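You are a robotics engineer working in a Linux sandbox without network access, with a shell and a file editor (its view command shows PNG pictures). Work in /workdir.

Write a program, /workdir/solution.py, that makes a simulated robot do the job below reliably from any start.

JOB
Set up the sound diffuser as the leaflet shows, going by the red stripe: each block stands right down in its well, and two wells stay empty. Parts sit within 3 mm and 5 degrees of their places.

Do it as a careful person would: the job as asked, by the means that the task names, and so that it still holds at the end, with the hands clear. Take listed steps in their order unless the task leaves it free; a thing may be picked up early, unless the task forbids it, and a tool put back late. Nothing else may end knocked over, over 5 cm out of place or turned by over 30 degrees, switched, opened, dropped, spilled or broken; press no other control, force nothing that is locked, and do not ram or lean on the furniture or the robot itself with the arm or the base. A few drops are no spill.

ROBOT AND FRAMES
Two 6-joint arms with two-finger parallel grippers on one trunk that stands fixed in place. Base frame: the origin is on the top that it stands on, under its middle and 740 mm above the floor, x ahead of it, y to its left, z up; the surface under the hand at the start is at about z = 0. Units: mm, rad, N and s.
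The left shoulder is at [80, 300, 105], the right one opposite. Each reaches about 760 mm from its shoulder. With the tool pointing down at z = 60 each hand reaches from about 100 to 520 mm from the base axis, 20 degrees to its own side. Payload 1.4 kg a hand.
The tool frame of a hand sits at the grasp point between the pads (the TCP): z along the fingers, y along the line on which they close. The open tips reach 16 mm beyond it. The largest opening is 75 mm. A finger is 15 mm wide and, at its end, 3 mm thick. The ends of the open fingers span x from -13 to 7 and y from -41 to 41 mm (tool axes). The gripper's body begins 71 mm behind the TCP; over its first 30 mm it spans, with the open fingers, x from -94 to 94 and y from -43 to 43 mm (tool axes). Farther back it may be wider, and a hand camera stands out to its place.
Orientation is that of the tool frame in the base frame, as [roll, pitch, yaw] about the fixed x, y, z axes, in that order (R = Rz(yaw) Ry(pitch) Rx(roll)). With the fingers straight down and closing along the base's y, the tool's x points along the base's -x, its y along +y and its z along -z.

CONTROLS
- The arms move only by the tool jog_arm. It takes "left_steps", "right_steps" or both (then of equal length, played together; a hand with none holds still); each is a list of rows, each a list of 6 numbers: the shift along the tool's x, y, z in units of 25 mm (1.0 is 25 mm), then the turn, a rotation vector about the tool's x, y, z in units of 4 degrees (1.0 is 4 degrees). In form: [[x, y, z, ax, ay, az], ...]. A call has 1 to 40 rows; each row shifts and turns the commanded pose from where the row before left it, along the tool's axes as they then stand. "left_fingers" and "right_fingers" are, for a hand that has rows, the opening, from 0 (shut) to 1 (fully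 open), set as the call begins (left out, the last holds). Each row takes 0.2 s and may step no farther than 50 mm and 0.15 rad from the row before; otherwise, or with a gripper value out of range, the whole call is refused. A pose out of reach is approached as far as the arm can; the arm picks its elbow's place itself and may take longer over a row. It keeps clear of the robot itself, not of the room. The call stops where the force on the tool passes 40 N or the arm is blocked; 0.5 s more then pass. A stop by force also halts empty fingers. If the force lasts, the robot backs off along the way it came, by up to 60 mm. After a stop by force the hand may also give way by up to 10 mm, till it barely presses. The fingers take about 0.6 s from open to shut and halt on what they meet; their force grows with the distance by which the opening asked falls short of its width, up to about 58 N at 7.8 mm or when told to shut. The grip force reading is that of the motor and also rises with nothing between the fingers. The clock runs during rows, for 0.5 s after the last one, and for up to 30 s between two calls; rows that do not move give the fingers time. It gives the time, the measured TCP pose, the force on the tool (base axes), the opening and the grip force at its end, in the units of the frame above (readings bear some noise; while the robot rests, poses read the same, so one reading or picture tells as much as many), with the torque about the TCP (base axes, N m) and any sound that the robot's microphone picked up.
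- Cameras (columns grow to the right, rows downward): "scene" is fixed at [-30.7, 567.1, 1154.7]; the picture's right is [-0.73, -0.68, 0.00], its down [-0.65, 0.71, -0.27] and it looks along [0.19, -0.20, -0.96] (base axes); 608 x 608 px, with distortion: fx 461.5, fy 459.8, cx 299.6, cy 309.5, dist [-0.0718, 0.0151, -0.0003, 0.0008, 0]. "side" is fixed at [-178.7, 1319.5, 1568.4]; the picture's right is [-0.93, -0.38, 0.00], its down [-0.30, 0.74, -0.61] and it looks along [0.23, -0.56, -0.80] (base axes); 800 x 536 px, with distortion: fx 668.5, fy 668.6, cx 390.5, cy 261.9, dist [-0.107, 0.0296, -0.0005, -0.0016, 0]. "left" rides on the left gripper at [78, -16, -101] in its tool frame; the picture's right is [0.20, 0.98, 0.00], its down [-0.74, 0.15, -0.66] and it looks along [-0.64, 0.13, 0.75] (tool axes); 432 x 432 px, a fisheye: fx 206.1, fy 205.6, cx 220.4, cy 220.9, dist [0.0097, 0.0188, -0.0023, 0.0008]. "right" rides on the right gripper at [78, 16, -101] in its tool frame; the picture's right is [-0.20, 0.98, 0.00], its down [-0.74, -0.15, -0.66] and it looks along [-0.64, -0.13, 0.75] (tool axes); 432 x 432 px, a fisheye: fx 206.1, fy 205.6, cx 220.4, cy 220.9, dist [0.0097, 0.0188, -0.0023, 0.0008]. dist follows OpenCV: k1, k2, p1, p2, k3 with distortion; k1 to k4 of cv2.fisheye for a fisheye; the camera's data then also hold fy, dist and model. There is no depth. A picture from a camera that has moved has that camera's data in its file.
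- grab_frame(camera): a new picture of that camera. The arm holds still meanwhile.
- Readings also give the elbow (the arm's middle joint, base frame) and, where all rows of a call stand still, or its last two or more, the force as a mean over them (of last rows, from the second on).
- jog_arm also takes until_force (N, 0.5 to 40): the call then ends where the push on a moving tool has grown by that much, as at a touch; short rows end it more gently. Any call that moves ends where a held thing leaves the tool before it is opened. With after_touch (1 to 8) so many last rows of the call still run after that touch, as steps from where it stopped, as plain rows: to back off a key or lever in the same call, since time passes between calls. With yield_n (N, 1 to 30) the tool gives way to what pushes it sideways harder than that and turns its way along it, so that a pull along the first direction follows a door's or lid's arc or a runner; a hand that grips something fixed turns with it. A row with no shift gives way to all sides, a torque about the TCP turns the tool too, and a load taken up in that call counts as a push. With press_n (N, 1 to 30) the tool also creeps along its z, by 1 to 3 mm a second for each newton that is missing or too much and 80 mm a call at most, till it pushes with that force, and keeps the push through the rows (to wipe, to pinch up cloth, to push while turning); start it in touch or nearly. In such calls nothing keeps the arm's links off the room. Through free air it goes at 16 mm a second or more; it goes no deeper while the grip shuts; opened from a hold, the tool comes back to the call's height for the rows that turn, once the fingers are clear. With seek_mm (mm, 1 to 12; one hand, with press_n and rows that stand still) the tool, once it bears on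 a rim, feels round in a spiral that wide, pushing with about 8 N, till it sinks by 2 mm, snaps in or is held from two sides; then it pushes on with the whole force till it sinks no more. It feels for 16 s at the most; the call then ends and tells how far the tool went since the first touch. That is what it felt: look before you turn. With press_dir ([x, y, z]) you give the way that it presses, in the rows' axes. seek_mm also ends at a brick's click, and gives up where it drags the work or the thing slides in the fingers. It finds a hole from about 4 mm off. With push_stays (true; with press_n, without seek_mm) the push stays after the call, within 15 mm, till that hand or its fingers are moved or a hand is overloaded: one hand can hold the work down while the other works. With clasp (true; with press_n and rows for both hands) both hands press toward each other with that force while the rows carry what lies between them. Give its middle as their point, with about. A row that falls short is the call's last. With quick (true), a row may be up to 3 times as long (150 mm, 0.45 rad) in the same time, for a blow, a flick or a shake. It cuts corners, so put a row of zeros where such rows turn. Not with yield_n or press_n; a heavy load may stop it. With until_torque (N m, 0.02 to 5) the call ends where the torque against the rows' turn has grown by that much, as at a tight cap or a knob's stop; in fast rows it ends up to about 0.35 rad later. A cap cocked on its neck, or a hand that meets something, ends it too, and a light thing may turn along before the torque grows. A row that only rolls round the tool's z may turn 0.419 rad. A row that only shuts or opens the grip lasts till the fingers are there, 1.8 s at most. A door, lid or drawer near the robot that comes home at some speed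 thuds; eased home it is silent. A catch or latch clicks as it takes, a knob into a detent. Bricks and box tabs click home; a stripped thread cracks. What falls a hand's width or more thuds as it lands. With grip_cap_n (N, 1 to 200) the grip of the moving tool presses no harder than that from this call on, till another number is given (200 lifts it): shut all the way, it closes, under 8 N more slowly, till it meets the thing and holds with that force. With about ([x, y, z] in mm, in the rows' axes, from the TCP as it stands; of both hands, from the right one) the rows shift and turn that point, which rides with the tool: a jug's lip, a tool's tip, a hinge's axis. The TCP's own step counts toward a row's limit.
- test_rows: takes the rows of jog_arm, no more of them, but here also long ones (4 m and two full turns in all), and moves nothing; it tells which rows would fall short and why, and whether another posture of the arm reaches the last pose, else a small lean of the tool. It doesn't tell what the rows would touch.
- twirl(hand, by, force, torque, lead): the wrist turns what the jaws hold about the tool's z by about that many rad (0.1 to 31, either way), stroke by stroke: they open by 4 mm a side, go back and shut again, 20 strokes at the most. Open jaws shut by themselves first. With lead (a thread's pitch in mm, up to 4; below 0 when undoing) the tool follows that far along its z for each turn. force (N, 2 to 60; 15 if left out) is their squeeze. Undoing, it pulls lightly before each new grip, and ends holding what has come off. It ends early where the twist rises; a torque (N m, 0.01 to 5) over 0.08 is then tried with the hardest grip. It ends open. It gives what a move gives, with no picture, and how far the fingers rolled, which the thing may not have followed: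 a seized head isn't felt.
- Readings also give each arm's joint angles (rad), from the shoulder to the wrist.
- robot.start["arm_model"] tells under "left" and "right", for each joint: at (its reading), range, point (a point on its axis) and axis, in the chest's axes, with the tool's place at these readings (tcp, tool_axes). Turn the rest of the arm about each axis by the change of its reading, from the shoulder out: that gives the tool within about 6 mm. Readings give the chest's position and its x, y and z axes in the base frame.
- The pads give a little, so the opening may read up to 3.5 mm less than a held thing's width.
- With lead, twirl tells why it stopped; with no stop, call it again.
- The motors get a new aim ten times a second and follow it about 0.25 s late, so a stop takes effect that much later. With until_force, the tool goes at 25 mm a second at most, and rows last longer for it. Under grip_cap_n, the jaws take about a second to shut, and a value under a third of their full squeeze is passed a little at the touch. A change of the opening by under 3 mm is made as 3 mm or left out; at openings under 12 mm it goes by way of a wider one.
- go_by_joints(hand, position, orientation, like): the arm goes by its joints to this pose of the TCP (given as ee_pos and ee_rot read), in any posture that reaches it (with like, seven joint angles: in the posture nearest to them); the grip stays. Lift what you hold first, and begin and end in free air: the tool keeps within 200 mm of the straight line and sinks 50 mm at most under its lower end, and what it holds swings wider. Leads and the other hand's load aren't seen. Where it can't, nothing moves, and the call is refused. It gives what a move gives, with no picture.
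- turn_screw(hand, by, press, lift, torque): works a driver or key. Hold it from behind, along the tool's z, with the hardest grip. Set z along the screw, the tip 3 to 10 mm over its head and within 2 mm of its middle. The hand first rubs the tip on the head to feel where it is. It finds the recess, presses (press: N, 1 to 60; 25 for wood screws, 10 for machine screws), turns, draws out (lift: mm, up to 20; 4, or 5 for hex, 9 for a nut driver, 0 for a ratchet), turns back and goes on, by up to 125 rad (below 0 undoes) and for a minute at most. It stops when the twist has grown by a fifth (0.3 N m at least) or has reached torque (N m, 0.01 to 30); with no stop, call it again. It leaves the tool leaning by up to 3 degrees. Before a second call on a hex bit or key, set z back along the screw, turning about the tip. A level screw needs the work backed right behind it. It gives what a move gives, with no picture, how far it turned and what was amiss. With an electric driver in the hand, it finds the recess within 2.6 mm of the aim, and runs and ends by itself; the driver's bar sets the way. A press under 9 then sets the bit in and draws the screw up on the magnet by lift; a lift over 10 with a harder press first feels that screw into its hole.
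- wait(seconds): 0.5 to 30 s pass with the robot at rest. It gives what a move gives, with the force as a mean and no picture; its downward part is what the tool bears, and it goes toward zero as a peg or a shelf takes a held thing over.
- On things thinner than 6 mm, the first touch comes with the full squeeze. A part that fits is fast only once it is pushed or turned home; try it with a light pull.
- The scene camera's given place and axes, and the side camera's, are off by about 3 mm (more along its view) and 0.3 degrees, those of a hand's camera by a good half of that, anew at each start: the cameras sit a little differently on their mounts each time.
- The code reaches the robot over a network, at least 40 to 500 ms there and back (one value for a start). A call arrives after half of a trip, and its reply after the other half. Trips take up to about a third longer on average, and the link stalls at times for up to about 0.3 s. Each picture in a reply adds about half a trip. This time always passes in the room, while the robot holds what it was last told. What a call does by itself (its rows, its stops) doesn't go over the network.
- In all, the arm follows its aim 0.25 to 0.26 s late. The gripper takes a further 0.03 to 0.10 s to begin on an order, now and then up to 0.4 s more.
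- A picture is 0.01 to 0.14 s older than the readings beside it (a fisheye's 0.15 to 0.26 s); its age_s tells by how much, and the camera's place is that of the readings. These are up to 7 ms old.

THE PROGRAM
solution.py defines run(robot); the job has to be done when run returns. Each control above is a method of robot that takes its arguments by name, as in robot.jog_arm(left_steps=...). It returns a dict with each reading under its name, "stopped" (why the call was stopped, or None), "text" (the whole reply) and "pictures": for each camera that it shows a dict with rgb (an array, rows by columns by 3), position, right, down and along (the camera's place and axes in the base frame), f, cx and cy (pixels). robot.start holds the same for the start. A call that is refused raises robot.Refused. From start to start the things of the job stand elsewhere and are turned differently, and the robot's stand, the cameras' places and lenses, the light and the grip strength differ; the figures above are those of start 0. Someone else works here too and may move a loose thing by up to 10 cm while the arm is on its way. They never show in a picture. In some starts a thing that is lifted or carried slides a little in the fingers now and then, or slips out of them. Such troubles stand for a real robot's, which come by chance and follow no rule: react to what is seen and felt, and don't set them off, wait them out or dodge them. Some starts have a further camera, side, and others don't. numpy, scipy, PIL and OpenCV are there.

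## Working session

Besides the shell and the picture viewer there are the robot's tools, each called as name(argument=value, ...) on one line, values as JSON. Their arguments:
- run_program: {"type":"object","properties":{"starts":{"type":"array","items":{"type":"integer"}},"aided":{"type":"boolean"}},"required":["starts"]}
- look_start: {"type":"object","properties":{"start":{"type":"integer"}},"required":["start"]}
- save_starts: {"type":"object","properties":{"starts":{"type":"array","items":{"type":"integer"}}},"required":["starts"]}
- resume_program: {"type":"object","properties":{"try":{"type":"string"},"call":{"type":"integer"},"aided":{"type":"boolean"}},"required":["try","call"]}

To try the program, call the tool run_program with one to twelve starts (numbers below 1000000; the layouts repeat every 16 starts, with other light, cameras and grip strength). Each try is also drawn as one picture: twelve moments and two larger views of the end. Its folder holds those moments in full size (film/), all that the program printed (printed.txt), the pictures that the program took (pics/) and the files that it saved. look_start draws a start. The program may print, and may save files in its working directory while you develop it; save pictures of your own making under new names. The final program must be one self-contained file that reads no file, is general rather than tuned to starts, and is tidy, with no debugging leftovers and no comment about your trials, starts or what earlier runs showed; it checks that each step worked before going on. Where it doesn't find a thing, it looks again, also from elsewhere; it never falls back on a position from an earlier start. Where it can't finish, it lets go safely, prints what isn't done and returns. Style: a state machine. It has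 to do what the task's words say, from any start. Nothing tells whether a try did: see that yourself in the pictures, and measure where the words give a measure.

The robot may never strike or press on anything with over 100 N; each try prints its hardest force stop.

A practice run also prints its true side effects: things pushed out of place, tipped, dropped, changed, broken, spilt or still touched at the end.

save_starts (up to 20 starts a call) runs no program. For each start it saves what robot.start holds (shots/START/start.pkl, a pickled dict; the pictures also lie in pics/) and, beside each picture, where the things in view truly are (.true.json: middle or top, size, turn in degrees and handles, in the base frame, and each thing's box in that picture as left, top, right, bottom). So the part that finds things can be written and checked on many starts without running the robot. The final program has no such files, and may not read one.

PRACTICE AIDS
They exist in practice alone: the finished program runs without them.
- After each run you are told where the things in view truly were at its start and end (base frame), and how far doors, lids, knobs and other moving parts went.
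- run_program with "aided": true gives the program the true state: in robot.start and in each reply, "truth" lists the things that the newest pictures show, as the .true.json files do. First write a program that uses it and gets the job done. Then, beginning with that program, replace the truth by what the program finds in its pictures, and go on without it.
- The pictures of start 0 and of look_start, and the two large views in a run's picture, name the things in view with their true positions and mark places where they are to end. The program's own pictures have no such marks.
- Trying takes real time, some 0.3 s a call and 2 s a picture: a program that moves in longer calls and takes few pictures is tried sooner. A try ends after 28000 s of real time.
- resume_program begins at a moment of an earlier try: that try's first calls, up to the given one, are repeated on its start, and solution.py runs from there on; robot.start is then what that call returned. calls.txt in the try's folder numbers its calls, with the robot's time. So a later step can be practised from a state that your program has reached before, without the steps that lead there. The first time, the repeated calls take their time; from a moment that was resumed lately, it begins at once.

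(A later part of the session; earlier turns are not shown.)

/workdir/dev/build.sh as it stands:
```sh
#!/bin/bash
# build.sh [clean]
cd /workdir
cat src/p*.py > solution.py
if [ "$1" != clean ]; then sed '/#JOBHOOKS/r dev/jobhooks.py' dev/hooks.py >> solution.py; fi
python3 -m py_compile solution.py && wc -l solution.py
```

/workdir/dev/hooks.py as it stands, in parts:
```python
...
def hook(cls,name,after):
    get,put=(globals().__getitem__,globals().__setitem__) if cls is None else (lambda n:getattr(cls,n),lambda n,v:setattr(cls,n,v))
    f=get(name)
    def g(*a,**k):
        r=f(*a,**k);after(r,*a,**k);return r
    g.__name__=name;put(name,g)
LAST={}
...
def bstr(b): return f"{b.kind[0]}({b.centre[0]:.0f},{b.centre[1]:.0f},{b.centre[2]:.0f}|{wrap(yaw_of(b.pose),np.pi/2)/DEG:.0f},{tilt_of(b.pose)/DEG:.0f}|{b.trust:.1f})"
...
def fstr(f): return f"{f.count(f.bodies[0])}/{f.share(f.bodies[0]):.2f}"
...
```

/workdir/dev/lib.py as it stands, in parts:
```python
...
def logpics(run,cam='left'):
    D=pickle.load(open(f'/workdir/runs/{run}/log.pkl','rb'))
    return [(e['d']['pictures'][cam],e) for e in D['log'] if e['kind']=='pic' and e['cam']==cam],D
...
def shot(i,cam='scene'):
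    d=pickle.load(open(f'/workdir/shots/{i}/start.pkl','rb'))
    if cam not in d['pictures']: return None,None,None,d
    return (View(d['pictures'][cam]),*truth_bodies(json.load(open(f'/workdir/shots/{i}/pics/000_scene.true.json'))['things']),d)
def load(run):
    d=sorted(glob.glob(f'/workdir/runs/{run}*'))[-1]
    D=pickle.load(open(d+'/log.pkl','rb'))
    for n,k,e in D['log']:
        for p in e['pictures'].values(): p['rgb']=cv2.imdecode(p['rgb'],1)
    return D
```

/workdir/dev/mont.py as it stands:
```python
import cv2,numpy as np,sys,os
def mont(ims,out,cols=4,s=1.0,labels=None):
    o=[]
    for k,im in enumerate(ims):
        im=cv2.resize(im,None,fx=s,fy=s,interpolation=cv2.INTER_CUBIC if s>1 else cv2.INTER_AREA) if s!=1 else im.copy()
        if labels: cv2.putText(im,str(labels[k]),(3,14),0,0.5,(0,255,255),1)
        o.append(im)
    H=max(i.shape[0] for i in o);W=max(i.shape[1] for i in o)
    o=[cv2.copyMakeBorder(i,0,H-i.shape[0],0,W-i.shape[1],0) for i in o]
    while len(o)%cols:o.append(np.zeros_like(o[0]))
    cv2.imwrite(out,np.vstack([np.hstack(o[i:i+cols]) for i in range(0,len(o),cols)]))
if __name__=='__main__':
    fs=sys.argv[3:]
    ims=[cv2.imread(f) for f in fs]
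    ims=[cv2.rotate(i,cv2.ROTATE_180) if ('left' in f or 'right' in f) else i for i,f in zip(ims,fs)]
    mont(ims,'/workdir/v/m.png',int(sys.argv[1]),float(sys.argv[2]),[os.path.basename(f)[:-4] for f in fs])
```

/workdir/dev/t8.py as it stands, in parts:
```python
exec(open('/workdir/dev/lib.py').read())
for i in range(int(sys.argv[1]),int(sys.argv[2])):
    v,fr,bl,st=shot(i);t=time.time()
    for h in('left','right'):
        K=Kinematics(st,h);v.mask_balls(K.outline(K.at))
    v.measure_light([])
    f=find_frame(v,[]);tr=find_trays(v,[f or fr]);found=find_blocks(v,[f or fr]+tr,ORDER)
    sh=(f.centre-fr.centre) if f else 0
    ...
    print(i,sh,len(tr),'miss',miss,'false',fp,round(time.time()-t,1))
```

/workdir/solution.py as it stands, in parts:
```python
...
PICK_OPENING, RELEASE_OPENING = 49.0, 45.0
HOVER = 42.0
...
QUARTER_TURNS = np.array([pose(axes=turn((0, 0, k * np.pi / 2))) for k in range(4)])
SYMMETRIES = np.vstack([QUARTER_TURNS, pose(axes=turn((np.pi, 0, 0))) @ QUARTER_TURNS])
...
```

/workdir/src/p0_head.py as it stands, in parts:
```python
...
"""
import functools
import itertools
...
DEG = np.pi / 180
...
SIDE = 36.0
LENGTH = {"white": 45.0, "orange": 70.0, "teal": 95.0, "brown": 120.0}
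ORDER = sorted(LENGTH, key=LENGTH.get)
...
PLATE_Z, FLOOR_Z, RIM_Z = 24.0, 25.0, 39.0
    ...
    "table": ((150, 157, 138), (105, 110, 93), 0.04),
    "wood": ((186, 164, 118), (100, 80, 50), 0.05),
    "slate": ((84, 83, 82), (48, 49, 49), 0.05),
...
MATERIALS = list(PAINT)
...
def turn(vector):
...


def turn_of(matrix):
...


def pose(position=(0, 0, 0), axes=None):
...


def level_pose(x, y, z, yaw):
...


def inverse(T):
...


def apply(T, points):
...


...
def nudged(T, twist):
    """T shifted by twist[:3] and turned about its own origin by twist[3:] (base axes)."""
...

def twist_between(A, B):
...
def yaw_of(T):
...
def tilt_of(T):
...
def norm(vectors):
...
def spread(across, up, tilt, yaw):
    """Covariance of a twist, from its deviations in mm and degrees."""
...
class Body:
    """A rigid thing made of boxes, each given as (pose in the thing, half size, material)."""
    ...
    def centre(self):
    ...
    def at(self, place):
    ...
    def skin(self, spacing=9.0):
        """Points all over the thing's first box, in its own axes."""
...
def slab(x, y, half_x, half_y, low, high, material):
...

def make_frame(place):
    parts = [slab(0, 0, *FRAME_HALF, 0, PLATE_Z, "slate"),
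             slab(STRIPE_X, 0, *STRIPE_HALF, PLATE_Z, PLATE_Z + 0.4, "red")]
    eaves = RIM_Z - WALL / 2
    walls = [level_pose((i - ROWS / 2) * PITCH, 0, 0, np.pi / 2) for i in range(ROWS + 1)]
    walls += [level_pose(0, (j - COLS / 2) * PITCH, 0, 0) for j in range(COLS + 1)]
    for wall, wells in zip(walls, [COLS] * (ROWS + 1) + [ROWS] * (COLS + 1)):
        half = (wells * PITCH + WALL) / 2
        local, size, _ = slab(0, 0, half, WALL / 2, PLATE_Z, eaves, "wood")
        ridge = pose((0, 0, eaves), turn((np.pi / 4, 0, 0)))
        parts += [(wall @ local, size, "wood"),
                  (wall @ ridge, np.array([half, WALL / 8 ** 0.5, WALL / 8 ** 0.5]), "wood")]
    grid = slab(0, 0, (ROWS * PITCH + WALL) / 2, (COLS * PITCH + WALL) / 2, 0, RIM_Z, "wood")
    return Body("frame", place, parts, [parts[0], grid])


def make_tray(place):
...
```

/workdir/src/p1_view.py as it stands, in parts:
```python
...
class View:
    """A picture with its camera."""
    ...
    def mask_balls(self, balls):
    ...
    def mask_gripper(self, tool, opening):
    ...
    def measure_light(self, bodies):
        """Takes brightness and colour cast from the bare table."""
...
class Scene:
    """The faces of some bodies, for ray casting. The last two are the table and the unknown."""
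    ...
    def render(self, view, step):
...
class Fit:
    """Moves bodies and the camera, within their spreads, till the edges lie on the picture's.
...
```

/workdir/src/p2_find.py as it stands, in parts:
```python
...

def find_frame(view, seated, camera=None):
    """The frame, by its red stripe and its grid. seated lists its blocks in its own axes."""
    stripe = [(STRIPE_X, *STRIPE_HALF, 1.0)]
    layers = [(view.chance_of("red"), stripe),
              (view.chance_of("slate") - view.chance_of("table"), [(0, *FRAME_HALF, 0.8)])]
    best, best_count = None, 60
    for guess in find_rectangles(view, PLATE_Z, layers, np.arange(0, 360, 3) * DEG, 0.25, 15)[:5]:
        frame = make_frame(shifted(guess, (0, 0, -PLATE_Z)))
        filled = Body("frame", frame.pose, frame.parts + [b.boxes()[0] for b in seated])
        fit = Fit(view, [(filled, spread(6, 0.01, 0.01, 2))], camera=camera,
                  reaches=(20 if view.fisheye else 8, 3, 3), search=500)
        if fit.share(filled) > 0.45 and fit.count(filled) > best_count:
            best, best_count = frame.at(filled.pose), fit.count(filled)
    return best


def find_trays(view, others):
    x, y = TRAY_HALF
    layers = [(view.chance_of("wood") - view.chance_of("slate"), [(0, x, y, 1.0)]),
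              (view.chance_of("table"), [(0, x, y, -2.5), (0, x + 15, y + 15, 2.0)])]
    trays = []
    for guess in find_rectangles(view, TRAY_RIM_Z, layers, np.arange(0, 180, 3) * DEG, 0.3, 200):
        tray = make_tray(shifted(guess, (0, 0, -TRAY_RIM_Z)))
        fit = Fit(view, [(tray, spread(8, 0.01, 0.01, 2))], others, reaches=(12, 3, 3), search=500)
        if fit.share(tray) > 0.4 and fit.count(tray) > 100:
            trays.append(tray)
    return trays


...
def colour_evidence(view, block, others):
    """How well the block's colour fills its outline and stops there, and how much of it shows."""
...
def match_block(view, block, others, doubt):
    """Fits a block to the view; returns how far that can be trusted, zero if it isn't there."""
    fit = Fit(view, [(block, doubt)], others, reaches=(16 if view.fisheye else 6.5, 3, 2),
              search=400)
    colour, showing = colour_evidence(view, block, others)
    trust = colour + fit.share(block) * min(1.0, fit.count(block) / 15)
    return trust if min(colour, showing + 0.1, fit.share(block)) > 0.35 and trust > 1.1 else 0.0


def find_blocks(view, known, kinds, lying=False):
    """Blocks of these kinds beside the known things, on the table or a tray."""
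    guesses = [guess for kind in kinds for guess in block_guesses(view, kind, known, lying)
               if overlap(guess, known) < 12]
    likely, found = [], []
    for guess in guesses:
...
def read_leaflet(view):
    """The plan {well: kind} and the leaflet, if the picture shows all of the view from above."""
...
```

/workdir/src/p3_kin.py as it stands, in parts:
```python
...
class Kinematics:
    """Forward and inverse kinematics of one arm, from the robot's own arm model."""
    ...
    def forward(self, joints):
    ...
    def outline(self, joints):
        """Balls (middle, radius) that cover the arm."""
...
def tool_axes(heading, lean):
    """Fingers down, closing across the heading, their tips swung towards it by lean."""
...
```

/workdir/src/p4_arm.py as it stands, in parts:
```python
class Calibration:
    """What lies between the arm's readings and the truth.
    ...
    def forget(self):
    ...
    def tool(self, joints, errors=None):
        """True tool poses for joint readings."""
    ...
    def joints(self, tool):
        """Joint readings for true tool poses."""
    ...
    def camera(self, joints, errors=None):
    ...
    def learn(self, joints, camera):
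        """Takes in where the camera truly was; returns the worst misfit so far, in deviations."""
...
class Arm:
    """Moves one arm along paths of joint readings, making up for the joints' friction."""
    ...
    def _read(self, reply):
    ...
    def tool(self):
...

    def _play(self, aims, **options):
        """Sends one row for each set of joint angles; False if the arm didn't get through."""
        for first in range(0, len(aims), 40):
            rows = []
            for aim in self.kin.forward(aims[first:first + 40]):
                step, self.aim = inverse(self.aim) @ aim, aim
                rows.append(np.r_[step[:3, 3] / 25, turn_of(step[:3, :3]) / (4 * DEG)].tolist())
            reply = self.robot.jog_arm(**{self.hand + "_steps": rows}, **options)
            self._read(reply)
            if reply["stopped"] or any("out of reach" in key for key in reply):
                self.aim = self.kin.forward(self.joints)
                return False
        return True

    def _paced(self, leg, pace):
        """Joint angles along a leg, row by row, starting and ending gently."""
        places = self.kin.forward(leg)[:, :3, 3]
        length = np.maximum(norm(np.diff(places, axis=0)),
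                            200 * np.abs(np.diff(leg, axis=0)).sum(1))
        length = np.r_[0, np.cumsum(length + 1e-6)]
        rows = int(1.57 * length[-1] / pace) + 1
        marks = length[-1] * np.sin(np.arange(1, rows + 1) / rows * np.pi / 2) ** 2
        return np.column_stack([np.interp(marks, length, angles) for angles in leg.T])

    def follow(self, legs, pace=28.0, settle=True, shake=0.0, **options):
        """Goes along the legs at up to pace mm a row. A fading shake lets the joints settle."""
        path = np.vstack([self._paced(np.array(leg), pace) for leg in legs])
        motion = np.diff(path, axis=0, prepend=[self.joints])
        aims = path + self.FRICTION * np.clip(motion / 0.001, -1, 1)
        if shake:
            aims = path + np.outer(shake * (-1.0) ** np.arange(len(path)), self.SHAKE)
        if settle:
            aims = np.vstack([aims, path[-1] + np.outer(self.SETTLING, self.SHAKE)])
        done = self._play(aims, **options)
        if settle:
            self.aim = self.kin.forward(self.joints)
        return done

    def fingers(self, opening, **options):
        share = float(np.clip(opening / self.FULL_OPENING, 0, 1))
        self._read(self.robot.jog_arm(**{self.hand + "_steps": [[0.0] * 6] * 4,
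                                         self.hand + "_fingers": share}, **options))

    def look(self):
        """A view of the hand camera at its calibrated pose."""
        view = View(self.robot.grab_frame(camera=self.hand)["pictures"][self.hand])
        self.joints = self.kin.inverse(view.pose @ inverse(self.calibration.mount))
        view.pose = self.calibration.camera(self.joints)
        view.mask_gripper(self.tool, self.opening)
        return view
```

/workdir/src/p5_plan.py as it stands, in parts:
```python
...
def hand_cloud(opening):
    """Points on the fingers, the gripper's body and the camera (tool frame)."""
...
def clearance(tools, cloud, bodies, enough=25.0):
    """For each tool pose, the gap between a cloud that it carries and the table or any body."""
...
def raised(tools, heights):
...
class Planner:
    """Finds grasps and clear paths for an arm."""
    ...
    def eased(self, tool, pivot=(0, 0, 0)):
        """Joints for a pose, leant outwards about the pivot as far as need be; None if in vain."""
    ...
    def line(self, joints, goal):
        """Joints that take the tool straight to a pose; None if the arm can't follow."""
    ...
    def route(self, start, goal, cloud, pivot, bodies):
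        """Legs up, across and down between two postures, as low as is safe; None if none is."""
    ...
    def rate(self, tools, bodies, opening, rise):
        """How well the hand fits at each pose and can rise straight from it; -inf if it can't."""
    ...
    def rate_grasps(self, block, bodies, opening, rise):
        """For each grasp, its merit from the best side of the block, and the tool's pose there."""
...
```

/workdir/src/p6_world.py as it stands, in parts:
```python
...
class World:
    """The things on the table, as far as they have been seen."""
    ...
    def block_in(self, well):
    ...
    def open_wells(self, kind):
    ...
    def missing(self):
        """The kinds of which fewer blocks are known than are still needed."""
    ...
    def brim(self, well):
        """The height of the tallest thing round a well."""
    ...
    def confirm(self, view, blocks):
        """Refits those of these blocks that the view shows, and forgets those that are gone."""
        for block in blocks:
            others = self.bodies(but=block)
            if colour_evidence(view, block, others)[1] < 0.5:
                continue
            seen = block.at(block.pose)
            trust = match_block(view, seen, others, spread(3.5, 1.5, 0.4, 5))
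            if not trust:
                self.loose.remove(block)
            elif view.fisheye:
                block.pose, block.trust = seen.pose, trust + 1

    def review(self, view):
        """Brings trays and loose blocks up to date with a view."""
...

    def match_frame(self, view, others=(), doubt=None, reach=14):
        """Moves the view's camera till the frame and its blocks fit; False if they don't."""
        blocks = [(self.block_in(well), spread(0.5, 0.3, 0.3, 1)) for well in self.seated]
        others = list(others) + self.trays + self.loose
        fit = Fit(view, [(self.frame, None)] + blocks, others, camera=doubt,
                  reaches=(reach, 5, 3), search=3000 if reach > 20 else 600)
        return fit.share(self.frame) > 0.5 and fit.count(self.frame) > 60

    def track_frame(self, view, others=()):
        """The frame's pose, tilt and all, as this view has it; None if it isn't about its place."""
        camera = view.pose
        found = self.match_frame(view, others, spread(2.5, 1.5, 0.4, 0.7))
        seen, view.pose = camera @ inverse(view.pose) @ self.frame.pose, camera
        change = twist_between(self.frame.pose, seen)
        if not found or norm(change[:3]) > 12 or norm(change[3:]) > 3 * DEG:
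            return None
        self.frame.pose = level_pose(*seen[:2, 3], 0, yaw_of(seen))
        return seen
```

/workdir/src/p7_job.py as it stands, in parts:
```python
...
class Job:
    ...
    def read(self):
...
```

View /workdir/v/m.png

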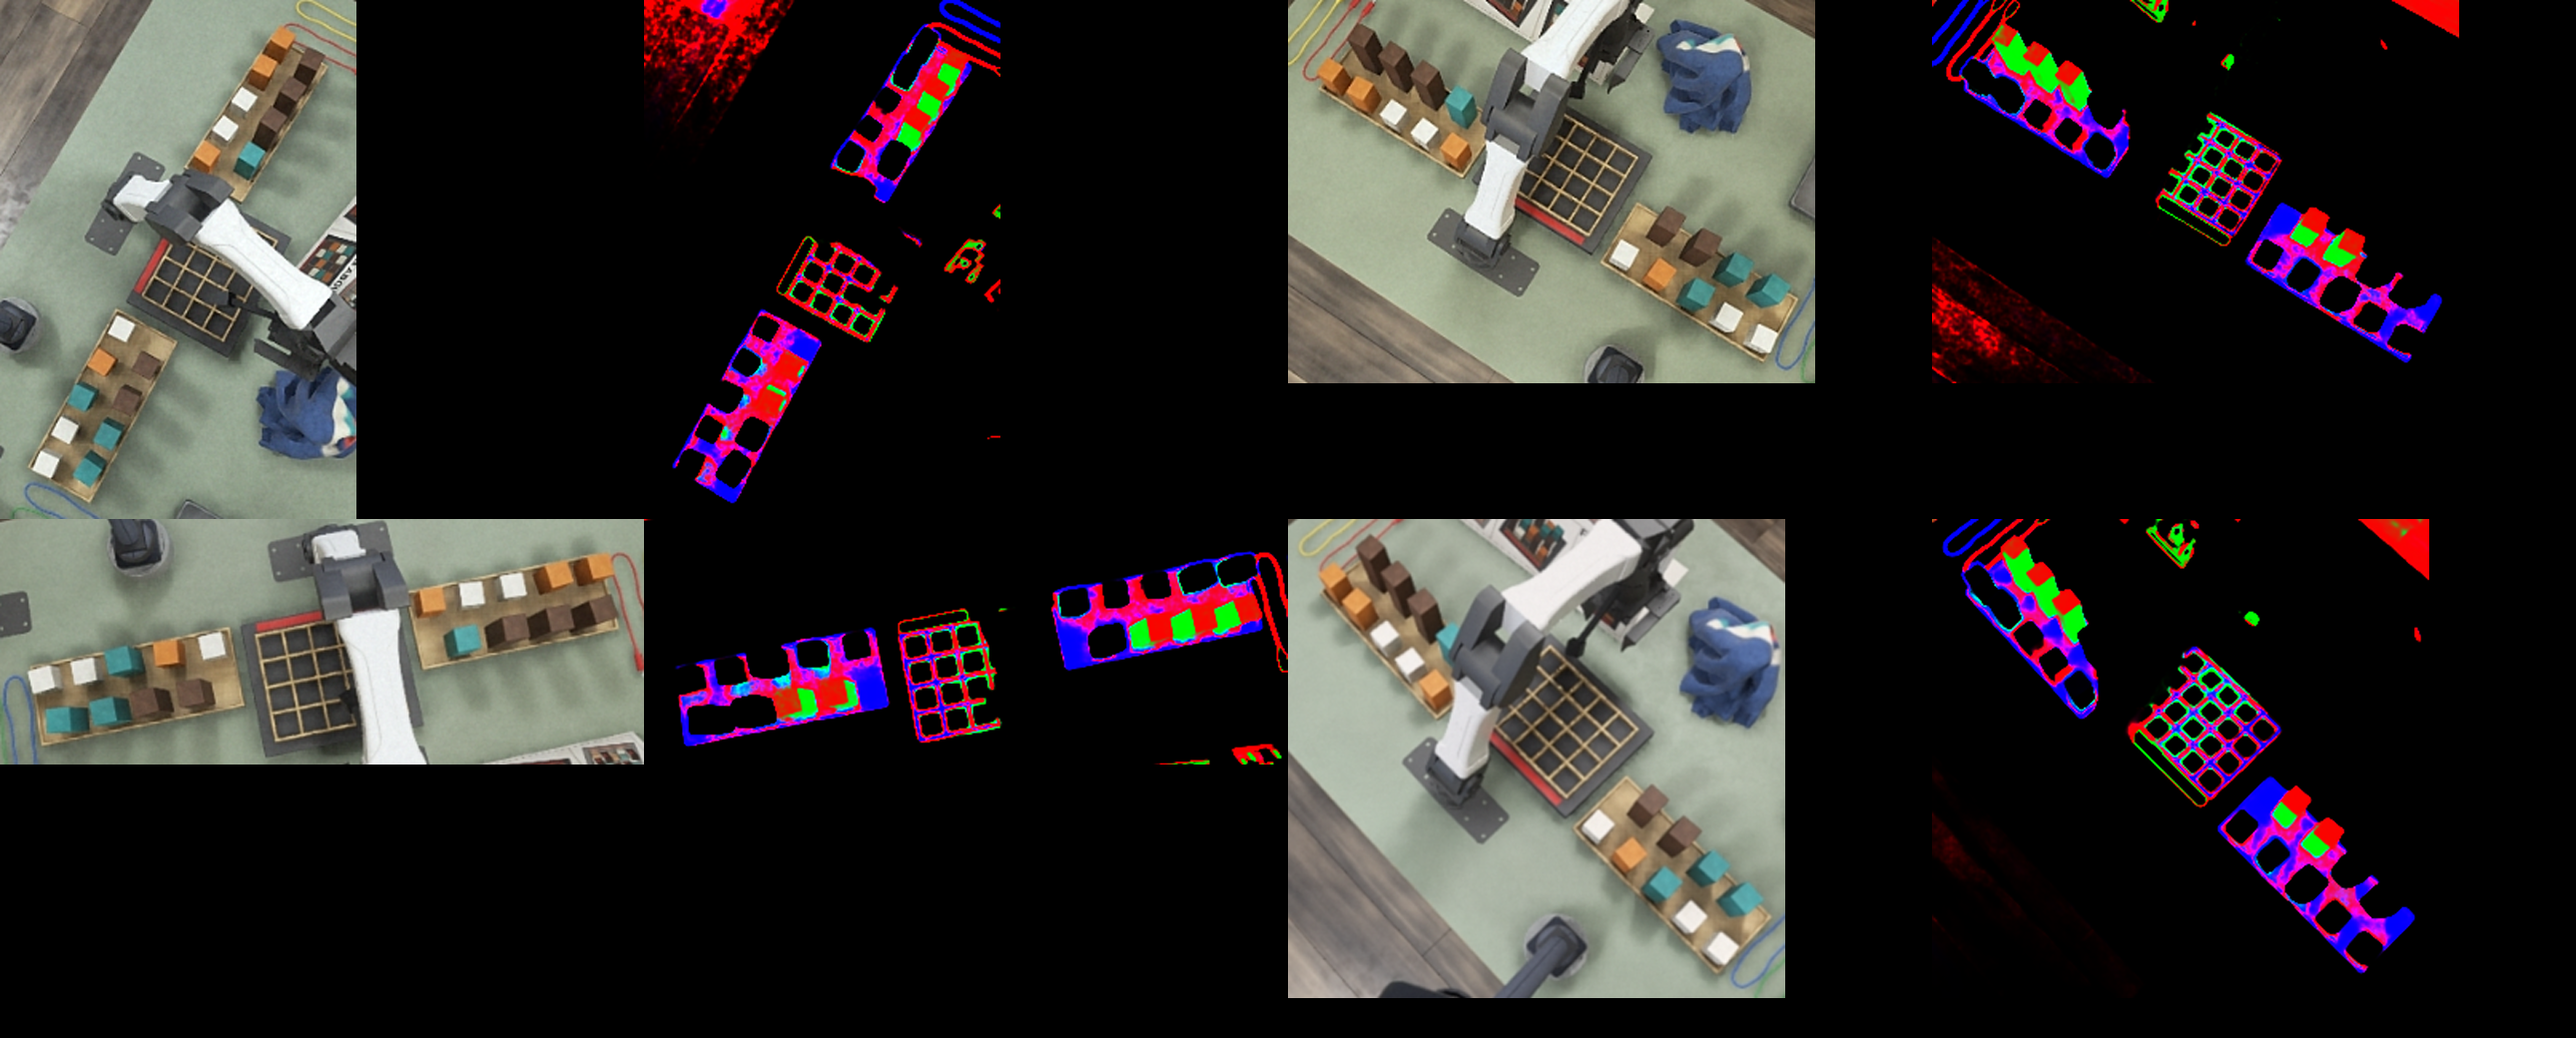

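```bash
cd /workdir && cat > dev/t11.py <<'E'
exec(open('/workdir/dev/lib.py').read())
import collections
S=collections.defaultdict(list)
def collect(v,B,tag,er):
    sc=Scene(B);F=sc.render(v,1);inner=(ndimage.minimum_filter(F,er)==ndimage.maximum_filter(F,er))&(v.usable>0)&(sc.owner[F]>=0)&(v.rgb.max(2)<250)
    rgb=cv2.GaussianBlur(v.rgb,(0,0),.7)/v.light
    for m,name in enumerate(MATERIALS):
        for k in (0,1):
            s=inner&(sc.material[F]==m)&((sc.normal[F,2]>.5)==(k==0))
            if s.sum(): S[name,k,tag].append(rgb[s][np.random.permutation(s.sum())[:300]])
for i in range(48):
    v,fr,bl,st=shot(i)
    if norm(bl[0].centre[:2]-(181,499))>1 or norm(bl[1].centre[:2]-(181,88))>1: continue
    K=Kinematics(st,'left');v.mask_balls(K.outline(K.at))
    B=[fr]+bl+[make_tray(level_pose(216,566,0,0)),make_tray(level_pose(216,-46,0,0))]
    v.measure_light(B);Fit(v,[(b,None) for b in B],camera=spread(3,3,.4,.4),reaches=(8,3),search=500)
    collect(v,B,'scene',4)
for run,n in (('003_start0',0),('005_start4',4)):
    P,D=logpics(run);st=D['start'];K=Kinematics(st,'left');C=Calibration(K,View(st['pictures']['left']).pose);C.errors=pickle.load(open(f'v/cal{n}.pkl','rb'))
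    _,fr,bl,_=shot(n);B=[fr]+bl+[make_tray(level_pose(216,566,0,0)),make_tray(level_pose(216,-46,0,0))]
    for p,e in P:
        v=View(p);q=K.inverse(v.pose@inverse(C.mount));v.pose=C.camera(q);v.mask_gripper(C.tool(q),75);v.measure_light(B);collect(v,B,f'hand{n}',7)
for key in sorted(S):
    x=np.vstack(S[key]);L=np.log(x+3);t=np.c_[L[:,0]-L[:,1],L[:,2]-L[:,1],np.log(x.mean(1)+3)]
    q=np.percentile(t,[5,50,95],0);print(key,len(x),np.median(x,0).round(),q[:,0],q[:,1],np.exp(q[:,2]).round())
E
python3 dev/t11.py
```

```text
('brown', 0, 'hand0') 2672 [122.  93.  74.] [0.23 0.27 0.31] [-0.26 -0.23 -0.19] [ 75.  99. 107.]
('brown', 0, 'hand4') 774 [119.  90.  72.] [0.24 0.27 0.29] [-0.23 -0.21 -0.16] [ 88.  97. 114.]
('brown', 0, 'scene') 9000 [111.  85.  71.] [0.22 0.26 0.3 ] [-0.22 -0.17 -0.14] [ 80.  92. 104.]
('brown', 1, 'hand0') 5741 [61. 44. 31.] [0.23 0.31 0.35] [-0.39 -0.33 -0.25] [36. 49. 70.]
('brown', 1, 'hand4') 5776 [59. 40. 28.] [0.33 0.36 0.39] [-0.39 -0.34 -0.29] [40. 45. 50.]
('brown', 1, 'scene') 9000 [64. 45. 33.] [0.25 0.33 0.38] [-0.36 -0.28 -0.22] [35. 50. 66.]
('orange', 0, 'hand0') 262 [140.  97.  49.] [0.22 0.36 0.51] [-0.83 -0.64 -0.43] [ 48.  99. 115.]
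('orange', 0, 'hand4') 1730 [203. 151.  89.] [0.28 0.3  0.32] [-0.55 -0.51 -0.48] [146. 151. 162.]
('orange', 0, 'scene') 7147 [209. 141.  77.] [0.26 0.38 0.45] [-0.69 -0.59 -0.45] [136. 145. 157.]
('orange', 1, 'hand0') 5422 [113.  63.  26.] [0.43 0.57 0.6 ] [-0.91 -0.81 -0.54] [56. 71. 89.]
('orange', 1, 'hand4') 4274 [112.  58.  21.] [0.61 0.63 0.64] [-0.97 -0.93 -0.88] [49. 67. 78.]
('orange', 1, 'scene') 5211 [135.  82.  41.] [0.44 0.52 0.64] [-0.88 -0.7  -0.57] [ 53.  90. 117.]
('red', 0, 'hand0') 2121 [140.  47.  41.] [0.91 1.03 1.15] [-0.21 -0.12 -0.09] [70. 79. 95.]
('red', 0, 'hand4') 4013 [177.  61.  54.] [0.89 1.06 1.21] [-0.15 -0.11 -0.07] [ 75. 101. 119.]
('red', 0, 'scene') 1060 [174.  73.  68.] [0.69 0.87 1.08] [-0.1  -0.06 -0.03] [ 88. 109. 120.]
('slate', 0, 'hand0') 5400 [84. 82. 78.] [0.   0.02 0.05] [-0.12 -0.03 -0.01] [ 45.  84. 104.]
('slate', 0, 'hand4') 6000 [69. 67. 66.] [0.02 0.03 0.07] [-0.07 -0.02  0.  ] [37. 71. 91.]
('slate', 0, 'scene') 9000 [78. 75. 73.] [0.01 0.03 0.1 ] [-0.14 -0.02  0.01] [48. 78. 96.]
('teal', 0, 'hand0') 1571 [ 84. 154. 151.] [-0.7  -0.6  -0.08] [-0.19 -0.02 -0.01] [ 91. 133. 139.]
('teal', 0, 'hand4') 1345 [ 82. 161. 161.] [-0.72 -0.67 -0.61] [-0.    0.    0.02] [133. 138. 148.]
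('teal', 0, 'scene') 9000 [ 75. 142. 141.] [-0.7  -0.62 -0.49] [-0.03 -0.    0.02] [112. 122. 147.]
('teal', 1, 'hand0') 5400 [41. 79. 68.] [-0.69 -0.61 -0.35] [-0.23 -0.15 -0.03] [53. 66. 74.]
('teal', 1, 'hand4') 6000 [41. 82. 73.] [-0.72 -0.68 -0.55] [-0.16 -0.11 -0.08] [54. 68. 75.]
('teal', 1, 'scene') 8200 [40. 75. 72.] [-0.77 -0.59 -0.32] [-0.14 -0.03  0.04] [45. 65. 98.]
('white', 0, 'hand0') 169 [129. 145. 129.] [-0.62  0.01  0.07] [-0.18 -0.09 -0.  ] [118. 131. 148.]
('white', 0, 'hand4') 880 [218. 223. 231.] [-0.02 -0.02 -0.02] [0.02 0.03 0.05] [214. 227. 232.]
('white', 0, 'scene') 5301 [222. 219. 213.] [-0.03  0.01  0.03] [-0.06 -0.02  0.02] [197. 221. 242.]
('white', 1, 'hand0') 2786 [129. 122. 103.] [0.04 0.06 0.13] [-0.25 -0.14 -0.1 ] [ 95. 121. 153.]
('white', 1, 'hand4') 1402 [139. 130. 116.] [0.04 0.06 0.07] [-0.16 -0.1  -0.08] [ 97. 132. 160.]
('white', 1, 'scene') 2029 [142. 134. 121.] [0.01 0.05 0.1 ] [-0.19 -0.09 -0.01] [ 91. 136. 186.]
('wood', 0, 'hand0') 5952 [143. 123.  85.] [0.12 0.15 0.19] [-0.4  -0.35 -0.3 ] [ 88. 120. 135.]
('wood', 0, 'hand4') 6000 [160. 136.  96.] [0.1  0.16 0.2 ] [-0.37 -0.34 -0.29] [108. 133. 165.]
('wood', 0, 'scene') 9000 [141. 117.  85.] [0.12 0.17 0.21] [-0.35 -0.3  -0.26] [ 87. 118. 156.]
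('wood', 1, 'hand0') 457 [83. 66. 41.] [0.18 0.22 0.28] [-0.55 -0.43 -0.37] [41. 66. 93.]
('wood', 1, 'hand4') 4023 [81. 63. 40.] [0.21 0.23 0.29] [-0.57 -0.42 -0.38] [40. 64. 83.]
```

```bash
cd /workdir && python3 - <<'E'
p='src/p0_head.py';s=open(p).read()
a=s.index('    "wood": ((');b=s.index("}\nMATERIALS")
s=s[:a]+'''    "wood": ((150, 127, 90), (85, 67, 42), 0.045),
    "slate": ((76, 74, 72), (45, 44, 43), 0.05),
    "red": ((170, 60, 55), (110, 36, 32), 0.18),
    "white": ((222, 221, 219), (138, 130, 115), 0.045),
    "orange": ((208, 144, 80), (120, 68, 29), 0.08),
    "teal": ((80, 152, 151), (41, 79, 71), 0.14),
    "brown": ((116, 88, 72), (61, 43, 31), 0.045),
'''+s[b:]
s=s.replace("import functools","import collections\nimport functools")
open(p,'w').write(s)
p='src/p4_arm.py';s=open(p).read()
a=s.index("    def _paced");b=s.index("    def look(self)")
s=s[:a]+'''    def _paced(self, leg, pace):
        """Joint angles along a leg, row by row, starting and ending gently."""
        poses = self.kin.forward(leg)
        steps = np.array([twist_between(a, b) for a, b in zip(poses, poses[1:])])
        length = np.maximum(norm(steps[:, :3]), 280 * norm(steps[:, 3:]))
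        length = np.r_[0, np.cumsum(length + 1e-6)]
        rows = int(np.pi / 2 * length[-1] / pace) + 1
        marks = length[-1] * np.sin(np.arange(1, rows + 1) / rows * np.pi / 2) ** 2
        return np.column_stack([np.interp(marks, length, angles) for angles in leg.T])

    def follow(self, legs, pace, shake=0.0):
        """Goes along the legs at up to pace mm a row; False if the arm was stopped.

        A slight shake of the joints frees them of their friction. It always fades out at the
        end, and with shake it lasts all the way.
        """
        path = np.vstack([self._paced(leg, pace) for leg in legs])
        if shake:
            lead = np.outer(shake * (-1.0) ** np.arange(len(path), 0, -1), self.SHAKE)
        else:
            lead = self.FRICTION * np.clip(1000 * np.diff(path, 1, 0, [self.joints]), -1, 1)
        return self._play(np.vstack([path + lead, path[-1] + np.outer(self.SETTLING, self.SHAKE)]))

    def trim(self):
        """Brings the aim in line with where the arm has settled in free air."""
        self.aim = nudged(self.aim, 0.6 * twist_between(self.aim, self.kin.forward(self.joints)))

    def fingers(self, opening):
        share = float(np.clip(opening / self.FULL_OPENING, 0, 1))
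        self._read(self.robot.jog_arm(**{self.hand + "_steps": [[0.0] * 6] * 3,
                                         self.hand + "_fingers": share}))

'''+s[b:]
s=s.replace("def _play(self, aims, **options)","def _play(self, aims)").replace('"_steps": rows}, **options)','"_steps": rows})')
open(p,'w').write(s)
p='src/p6_world.py';s=open(p).read()
s=s.replace('''            if colour_evidence(view, block, others)[1] < 0.5:
                continue
            seen = block.at(block.pose)
            trust = match_block(view, seen, others, spread(3.5, 1.5, 0.4, 5))
            if not trust:
                self.loose.remove(block)
            elif view.fisheye:
                block.pose, block.trust = seen.pose, trust + 1
''','''            colour, showing = colour_evidence(view, block, others)
            if showing < 0.5:
                continue
            seen = block.at(block.pose)
            trust = match_block(view, seen, others, spread(3, 0.6, 0.3, 4))
            if trust and view.fisheye:
                block.pose, block.trust = seen.pose, trust + 1
            elif not trust and colour < 0.6:
                self.loose.remove(block)
''')
open(p,'w').write(s)
E
cat > src/p7_job.py <<'E'


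# ---------------------------------------------------------------- the job

class Stuck(Exception):
    """The job can't go on."""


# Where the hand looks at the frame from to calibrate: ahead, left, height, heading and lean.
CALIBRATION_POSES = [(0, 0, 170, 0, 5), (0, -170, 190, 50, 0), (110, 0, 170, 0, 0),
                     (0, 0, 165, -80, -25), (20, 0, 255, 10, 28), (-40, 50, 205, 18, 25),
                     (0, 30, 165, 95, -25), (-50, 200, 190, -45, 0)]
SEARCH_SPOTS = [(radius, bearing * DEG) for radius in (230, 400) for bearing in range(-75, 101, 25)]
ABOVE_RIM = RIM_Z + 4 - FLOOR_Z


class Job:
    """The state machine. Each state does one step, checks it and returns the next state."""

    def __init__(self, robot):
        self.robot = robot
        self.arm = Arm(robot, "left")
        self.calibration = self.arm.calibration
        self.planner = Planner(self.calibration)
        self.world = World()
        self.tries = collections.Counter()
        self.readings = []
        self.scene = self.block = self.well = self.grasp = self.held = None
        self.goal = self.target = None

    def run(self):
        state = self.withdraw
        while state:
            state = state()

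    # -- moving and looking

    def attempt(self, what, limit):
        self.tries[what] += 1
        if self.tries[what] > limit:
            raise Stuck("could not " + what)

    def travel(self, joints, high=False):
        """Goes over everything known to a posture; with high, over any block that could be there."""
        if joints is None:
            return False
        cloud, pivot, bodies = hand_cloud(self.arm.opening), np.zeros(3), self.world.bodies()
        if self.held:
            cloud = np.vstack([cloud, apply(self.held.pose, self.held.skin())])
            pivot = foot_of(self.held)
        if high:
            bodies.append(Body("unknown", pose(), [slab(0, 0, 2000, 2000, 0, 125, "table")]))
        legs = self.planner.route(self.arm.joints, joints, cloud, pivot, bodies)
        if legs is None or not self.arm.follow(legs, 36):
            return False
        self.arm.trim()
        return True

    def slide(self, goal, pace=12):
        """Goes straight to a pose; returns by how much it fell short."""
        leg = self.planner.line(self.arm.joints, goal)
        if leg is not None:
            self.arm.follow([leg], pace, shake=1.2)
        return norm((goal - self.arm.tool)[:3, 3])

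    def lookout(self, radius, bearing):
        z = 200 if self.held is None else 145 + LENGTH[self.held.kind]
        place = self.arm.kin.base + turn((0, 0, bearing)) @ (np.clip(radius + 50, 200, 470), 0, z)
        return self.planner.eased(pose(place, tool_axes(bearing, 10 * DEG)))

    def spot_of(self, point):
        return norm((point - self.arm.kin.base)[:2]), self.planner.bearing(point)

    def look(self):
        view = self.arm.look()
        view.measure_light(self.world.bodies())
        return view

    def overview(self):
        """The scene camera's view, put together from pictures with the arm swung to either side."""
        whole, side = None, np.sign(self.planner.bearing(self.arm.tool[:3, 3]) + 0.1)
        for bearing in (15 + 60 * side, 15 - 60 * side):
            self.travel(self.lookout(150, bearing * DEG), high=True)
            view = View(self.robot.grab_frame(camera="scene")["pictures"]["scene"])
            view.mask_balls(self.arm.kin.outline(self.arm.joints))
            whole = whole or view
            fresh = view.usable > whole.usable
            whole.rgb[fresh], whole.usable[fresh] = view.rgb[fresh], 1
        whole.measure_light(self.world.bodies())
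        self.scene = whole
        return whole

    def views_of(self, spots):
        for spot in spots:
            if self.travel(self.lookout(*spot), high=True):
                yield self.look()

    def views_round(self, point):
        """Ever wider views in search of something that was last seen at a point."""
        yield self.look()
        yield from self.views_of([self.spot_of(point)])
        yield self.overview()
        bearing = self.planner.bearing(point)
        yield from self.views_of(sorted(SEARCH_SPOTS, key=lambda spot: abs(spot[1] - bearing)))

    def load(self):
        return [self.held.at(self.arm.tool @ self.held.pose)] if self.held else []

    def holding(self):
        return SIDE - 6 < self.arm.opening < SIDE + 3

    # -- states: getting ready

    def withdraw(self):
        self.arm.follow([np.linspace(self.arm.joints, self.lookout(150, 0), 20)], 36)
        return self.find_frame

    def find_frame(self):
        world = self.world
        self.attempt("find the frame", 4)
        if world.frame:
            views = self.views_round(world.frame.centre)
        else:
            views = itertools.chain([self.overview()], self.views_of(SEARCH_SPOTS))
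        for view in views:
            if world.find_frame(view, self.load()):
                return self.carry if self.held else self.choose if world.plan else self.calibrate
        return self.find_frame

    def calibrate(self):
        self.attempt("calibrate the arm on the frame", 3)
        world, calibration = self.world, self.calibration
        facing = level_pose(*world.frame.centre, self.planner.bearing(world.frame.centre))
        misfit = 0
        for *place, heading, lean in CALIBRATION_POSES:
            tool = facing @ pose(place, tool_axes(heading * DEG, lean * DEG))
            if self.travel(self.planner.eased(tool), high=True):
                view = self.look()
                if world.match_frame(view, [], calibration.doubt(self.arm.joints),
                                     24 if calibration.sightings else 45):
                    misfit = calibration.learn(self.arm.joints, view.pose)
                    self.readings.append(read_leaflet(view))
        if len(calibration.sightings) >= 6 and misfit < 4:
            return self.read_plan
        calibration.forget()
        world.frame = None
        return self.find_frame

    def read_plan(self):
        """Takes the plan once two pictures of the leaflet agree on it."""
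        def more_readings():
            for bearing, lean in itertools.product(range(-5, 60, 9), (25, 12)):
                place = self.arm.kin.base + turn((0, 0, bearing * DEG)) @ (210, 0, 190)
                tool = pose(place, tool_axes(bearing * DEG, lean * DEG))
                if self.travel(self.planner.eased(tool), high=True):
                    yield read_leaflet(self.look())

        plans = []
        for plan, leaflet in itertools.chain(self.readings, more_readings()):
            if plan and plan in plans:
                self.world.plan, self.world.leaflet = plan, leaflet
                self.world.review(self.scene)
                return self.survey
            plans.append(plan)
        raise Stuck("could not read the leaflet")

    def survey(self):
        """Looks till every block that is still needed has been found and seen from close by."""
        self.attempt("find all the blocks", 6)
        world = self.world
        views = self.views_round(self.arm.tool[:3, 3])
        while True:
            doubtful = sorted(world.loose, key=lambda block: -block.centre[1])
            for view in self.views_of(self.spot_of(block.centre) for block in doubtful
                                      if block.trust < 2 and block in world.loose):
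                world.review(view)
            if not world.missing():
                return self.choose
            view = next(views, None)
            if view is None:
                raise Stuck("could not find every " + " and ".join(world.missing()) + " block")
            world.review(view)

    # -- states: one block

    def choose(self):
        """Picks the next block of the leaflet's current step, its well and the grasp."""
        world, planner = self.world, self.planner
        kind = next((kind for kind in ORDER if world.open_wells(kind)), None)
        if kind is None:
            return self.finish
        if world.missing():
            return self.survey
        self.attempt("get a " + kind + " block", 10)
        blocks, wells = [b for b in world.loose if b.kind == kind], world.open_wells(kind)
        picks = [planner.rate_grasps(b, world.bodies(but=b), PICK_OPENING, HOVER) for b in blocks]
        places = [planner.rate_grasps(world.block_in(well), world.bodies(), RELEASE_OPENING,
                                      world.brim(well) + 10 - FLOOR_Z) for well in wells]
        merit = np.array([[pick + place for place, _ in places] for pick, _ in picks])
        pairs = zip(*linear_sum_assignment(np.maximum(merit.max(2), -1000), maximize=True))
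        b, w = max(pairs, key=lambda pair: merit[pair].max())
        if not np.isfinite(merit[b, w]).any():
            raise Stuck("no grasp")
        self.block, self.well = blocks[b], wells[w]
        self.grasp = inverse(self.block.pose) @ picks[b][1][merit[b, w].argmax()]
        return self.approach

    def approach(self):
        world, block = self.world, self.block
        planned = block.pose @ self.grasp
        self.arm.fingers(PICK_OPENING)
        if not self.travel(self.calibration.joints(raised(planned, HOVER))):
            return self.choose
        world.confirm(self.look(), [b for b in world.loose if norm(b.centre - block.centre) < 130])
        if world.missing():
            return self.survey
        change = twist_between(planned, block.pose @ self.grasp)
        return self.take if norm(change[:3]) < 7 and norm(change[3:]) < 6 * DEG else self.choose

    def take(self):
        goal = self.block.pose @ self.grasp
        self.slide(raised(goal, HOVER - 5))
        if self.slide(goal) < 4:
            self.arm.fingers(0)
            if self.holding():
                self.world.loose.remove(self.block)
                sides = inverse(self.arm.tool) @ self.block.pose @ SYMMETRIES
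                self.held = self.block.at(max(sides, key=lambda T: T[1, 1] - T[2, 2]))
                return self.carry
            self.arm.fingers(PICK_OPENING)
        self.slide(raised(goal, HOVER))
        return self.choose

    def carry(self):
        self.attempt("bring the block to its well", 5)
        world, well = self.world, self.well
        tools = world.block_in(well).pose @ QUARTER_TURNS @ inverse(self.held.pose)
        merit = self.planner.rate(tools, world.bodies(), RELEASE_OPENING, ABOVE_RIM)
        if not np.isfinite(merit).any():
            raise Stuck("no place")
        self.target = tools[merit.argmax()]
        self.goal = inverse(world.frame.pose) @ self.target @ self.held.pose
        above = raised(self.target, world.brim(well) + 12 - FLOOR_Z)
        arrived = self.travel(self.planner.eased(above, foot_of(self.held)))
        return self.dropped if not self.holding() else self.align if arrived else self.carry

    def see_load(self):
        """How far the held block's foot is from its place in the well; None if the frame has gone."""
        view = self.look()
        tool, (load,) = self.arm.tool, self.load()
        axes = np.kron(np.eye(2), tool[:3, :3])
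        doubt = axes @ np.diag(np.square([3, 1.5, 2, 1 * DEG, 3 * DEG, 1.5 * DEG])) @ axes.T
        Fit(view, [(load, doubt)], self.world.bodies(), reaches=(14, 3, 2), search=600)
        self.held.pose = inverse(tool) @ load.pose
        frame = self.world.track_frame(view, [load])
        if frame is None:
            return None
        self.target = frame @ self.goal @ inverse(self.held.pose)
        return foot_of(load) - foot_of(load.at(frame @ self.goal))

    def align(self):
        """Steers the block down between its neighbours till it hangs just over its well."""
        self.attempt("line the block up with its well", 20)
        off = self.see_load()
        if off is None:
            return self.find_frame
        close = norm(off[:2]) < 0.8 + 0.25 * self.tries["line the block up with its well"]
        if close and off[2] < ABOVE_RIM + 4:
            return self.insert
        self.slide(raised(self.target, off[2] if norm(off[:2]) > 3 else ABOVE_RIM))
        return self.align if self.holding() else self.dropped

    def insert(self):
        self.attempt("get the block into its well", 6)
        self.slide(raised(self.target, -1.5), pace=5)
        if not self.holding():
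            return self.dropped
        off = self.see_load()
        if off is not None and norm(off) < 6:
            return self.release
        self.slide(raised(self.target, ABOVE_RIM + 4))
        return self.align

    def release(self):
        self.arm.fingers(RELEASE_OPENING)
        self.held = None
        self.world.seated.append(self.well)
        self.slide(raised(self.target, 30), pace=16)
        self.world.track_frame(self.look(), [])
        self.tries.clear()
        return self.choose

    def dropped(self):
        self.held = None
        self.arm.fingers(PICK_OPENING)
        return self.survey

    def finish(self):
        self.travel(self.lookout(200, 60 * DEG))


def run(robot):
    Job(robot).run()
E
python3 - <<'E'
p='/workdir/src/p0_head.py';s=open(p).read()
s=s.replace('''def make_frame(place):''','''def foot_of(block):
    return apply(block.pose, (0, 0, -LENGTH[block.kind] / 2))


def make_frame(place):''')
open(p,'w').write(s)
p='/workdir/src/p6_world.py';s=open(p).read()
s=s.replace("    def match_frame(self, view, others=(), doubt=None, reach=14):",'''    def find_frame(self, view, others):
        blocks = [block.at(inverse(self.frame.pose) @ block.pose)
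                  for block in map(self.block_in, self.seated)]
        frame = find_frame(view, blocks, others)
        self.frame = frame or self.frame
        return frame is not None

    def match_frame(self, view, others, doubt, reach=14):''').replace("def track_frame(self, view, others=())","def track_frame(self, view, others)").replace("others = list(others) + self.trays","others = others + self.trays")
open(p,'w').write(s)
p='/workdir/src/p2_find.py';s=open(p).read()
s=s.replace("def find_frame(view, seated, camera=None):","def find_frame(view, seated, others):")
s=s.replace("2))], camera=camera,\n","2))], others,\n")
open(p,'w').write(s)
E
sed -i 's/find_frame(v,\[\])/find_frame(v,[],[])/' dev/t8.py
cat > dev/jobhooks.py <<'E'
def _load(r,s):
    print('   load',len(REC.log),'off',r,None if r is None else twist_between(s.target,s.arm.tool)[3:]/DEG,'held',s.held.centre,turn_of(s.held.pose[:3,:3]@np.diag([-1,1,-1]))/DEG,fstr(LAST['prev']),'frame',fstr(LAST['fit']),s.world.frame.centre[:2],round(yaw_of(s.world.frame.pose)/DEG,1))
hook(Job,'see_load',_load)
def _state(r,s,n):
    x=''
    if n in('choose','approach') and s.block is not None and r and r.__name__ in('approach','take'):
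        T=s.block.pose@s.grasp
        x=f"{bstr(s.block)} {s.well} grasp {s.grasp[:3,3]} lean {tilt_of(T)/DEG:.0f} head {np.arctan2(-T[0,1],T[1,1])/DEG:.0f} gap {clearance(T[None],hand_cloud(PICK_OPENING),s.world.bodies(but=s.block))}"
    print(n.upper(),len(REC.log),'->',r and r.__name__,x)
for _n in 'withdraw find_frame calibrate read_plan survey choose approach take carry align insert release dropped finish'.split():
    hook(Job,_n,lambda r,s,_n=_n:_state(r,s,_n))
E
python3 dev/t8.py 0 8 > v/a.txt & python3 dev/t8.py 8 16; wait; cat v/a.txt; dev/build.sh
```

```text
8 [-1.81  0.97 -0.  ] 1 miss [] false ['w(443,469)1.3'] 6.6
9 [ 0.32 -5.15  0.  ] 0 miss [] false ['w(459,450)1.2'] 6.2
10 [ 3.67 -3.79  0.  ] 0 miss [] false ['w(462,451)1.2'] 6.2
11 [4.48 4.27 0.  ] 1 miss [] false [] 5.8
12 [1.49 9.57 0.  ] 0 miss [] false [] 5.9
13 [-3.24  3.52 -0.  ] 0 miss [] false [] 6.0
14 [  2.42 -37.26  -0.  ] 0 miss ['w504', 'w88', 'w571', 'w-180', 'w-113', 'o437', 'o638', 'o705', 'o21', 't-46', 't469', 't-146', 't-79', 'b603', 'b670', 'b536', 'b-12', 'b55'] false ['t(255,-77)1.9', 'b(255,-10)1.8', 't(255,-144)1.8', 'b(227,608)1.8', 't(224,474)1.8', 'b(226,541)1.8', 'b(230,675)1.8', 't(184,-43)1.7', 'o(184,25)1.7', 'o(158,643)1.6', 'o(153,442)1.6', 'w(185,-111)1.6', 'w(184,-178)1.5', 'w(156,577)1.5', 'o(161,711)1.5', 'w(154,510)1.4', 'b(255,58)1.4'] 6.0
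15 [10.83 -1.48  0.  ] 0 miss ['o433', 't466'] false [] 5.3
0 [-5.3  -6.18  0.  ] 0 miss ['o432'] false ['w(466,460)1.2'] 6.2
1 [-2.66 -5.45 -0.  ] 0 miss [] false ['w(436,447)1.3'] 6.1
2 [-8.71  3.31 -0.  ] 0 miss [] false [] 5.5
3 0 0 miss [] false ['w(466,488)1.1'] 5.9
4 [-4.87  2.3   0.  ] 0 miss [] false [] 5.8
5 [-0.56  3.09  0.  ] 0 miss [] false ['w(478,485)1.3'] 5.8
6 [ 0.92  4.96 -0.  ] 1 miss ['o433', 'o634'] false ['w(442,488)1.2'] 6.2
7 [3.23 9.16 0.  ] 0 miss ['o432'] false [] 5.9
1627 solution.py
```

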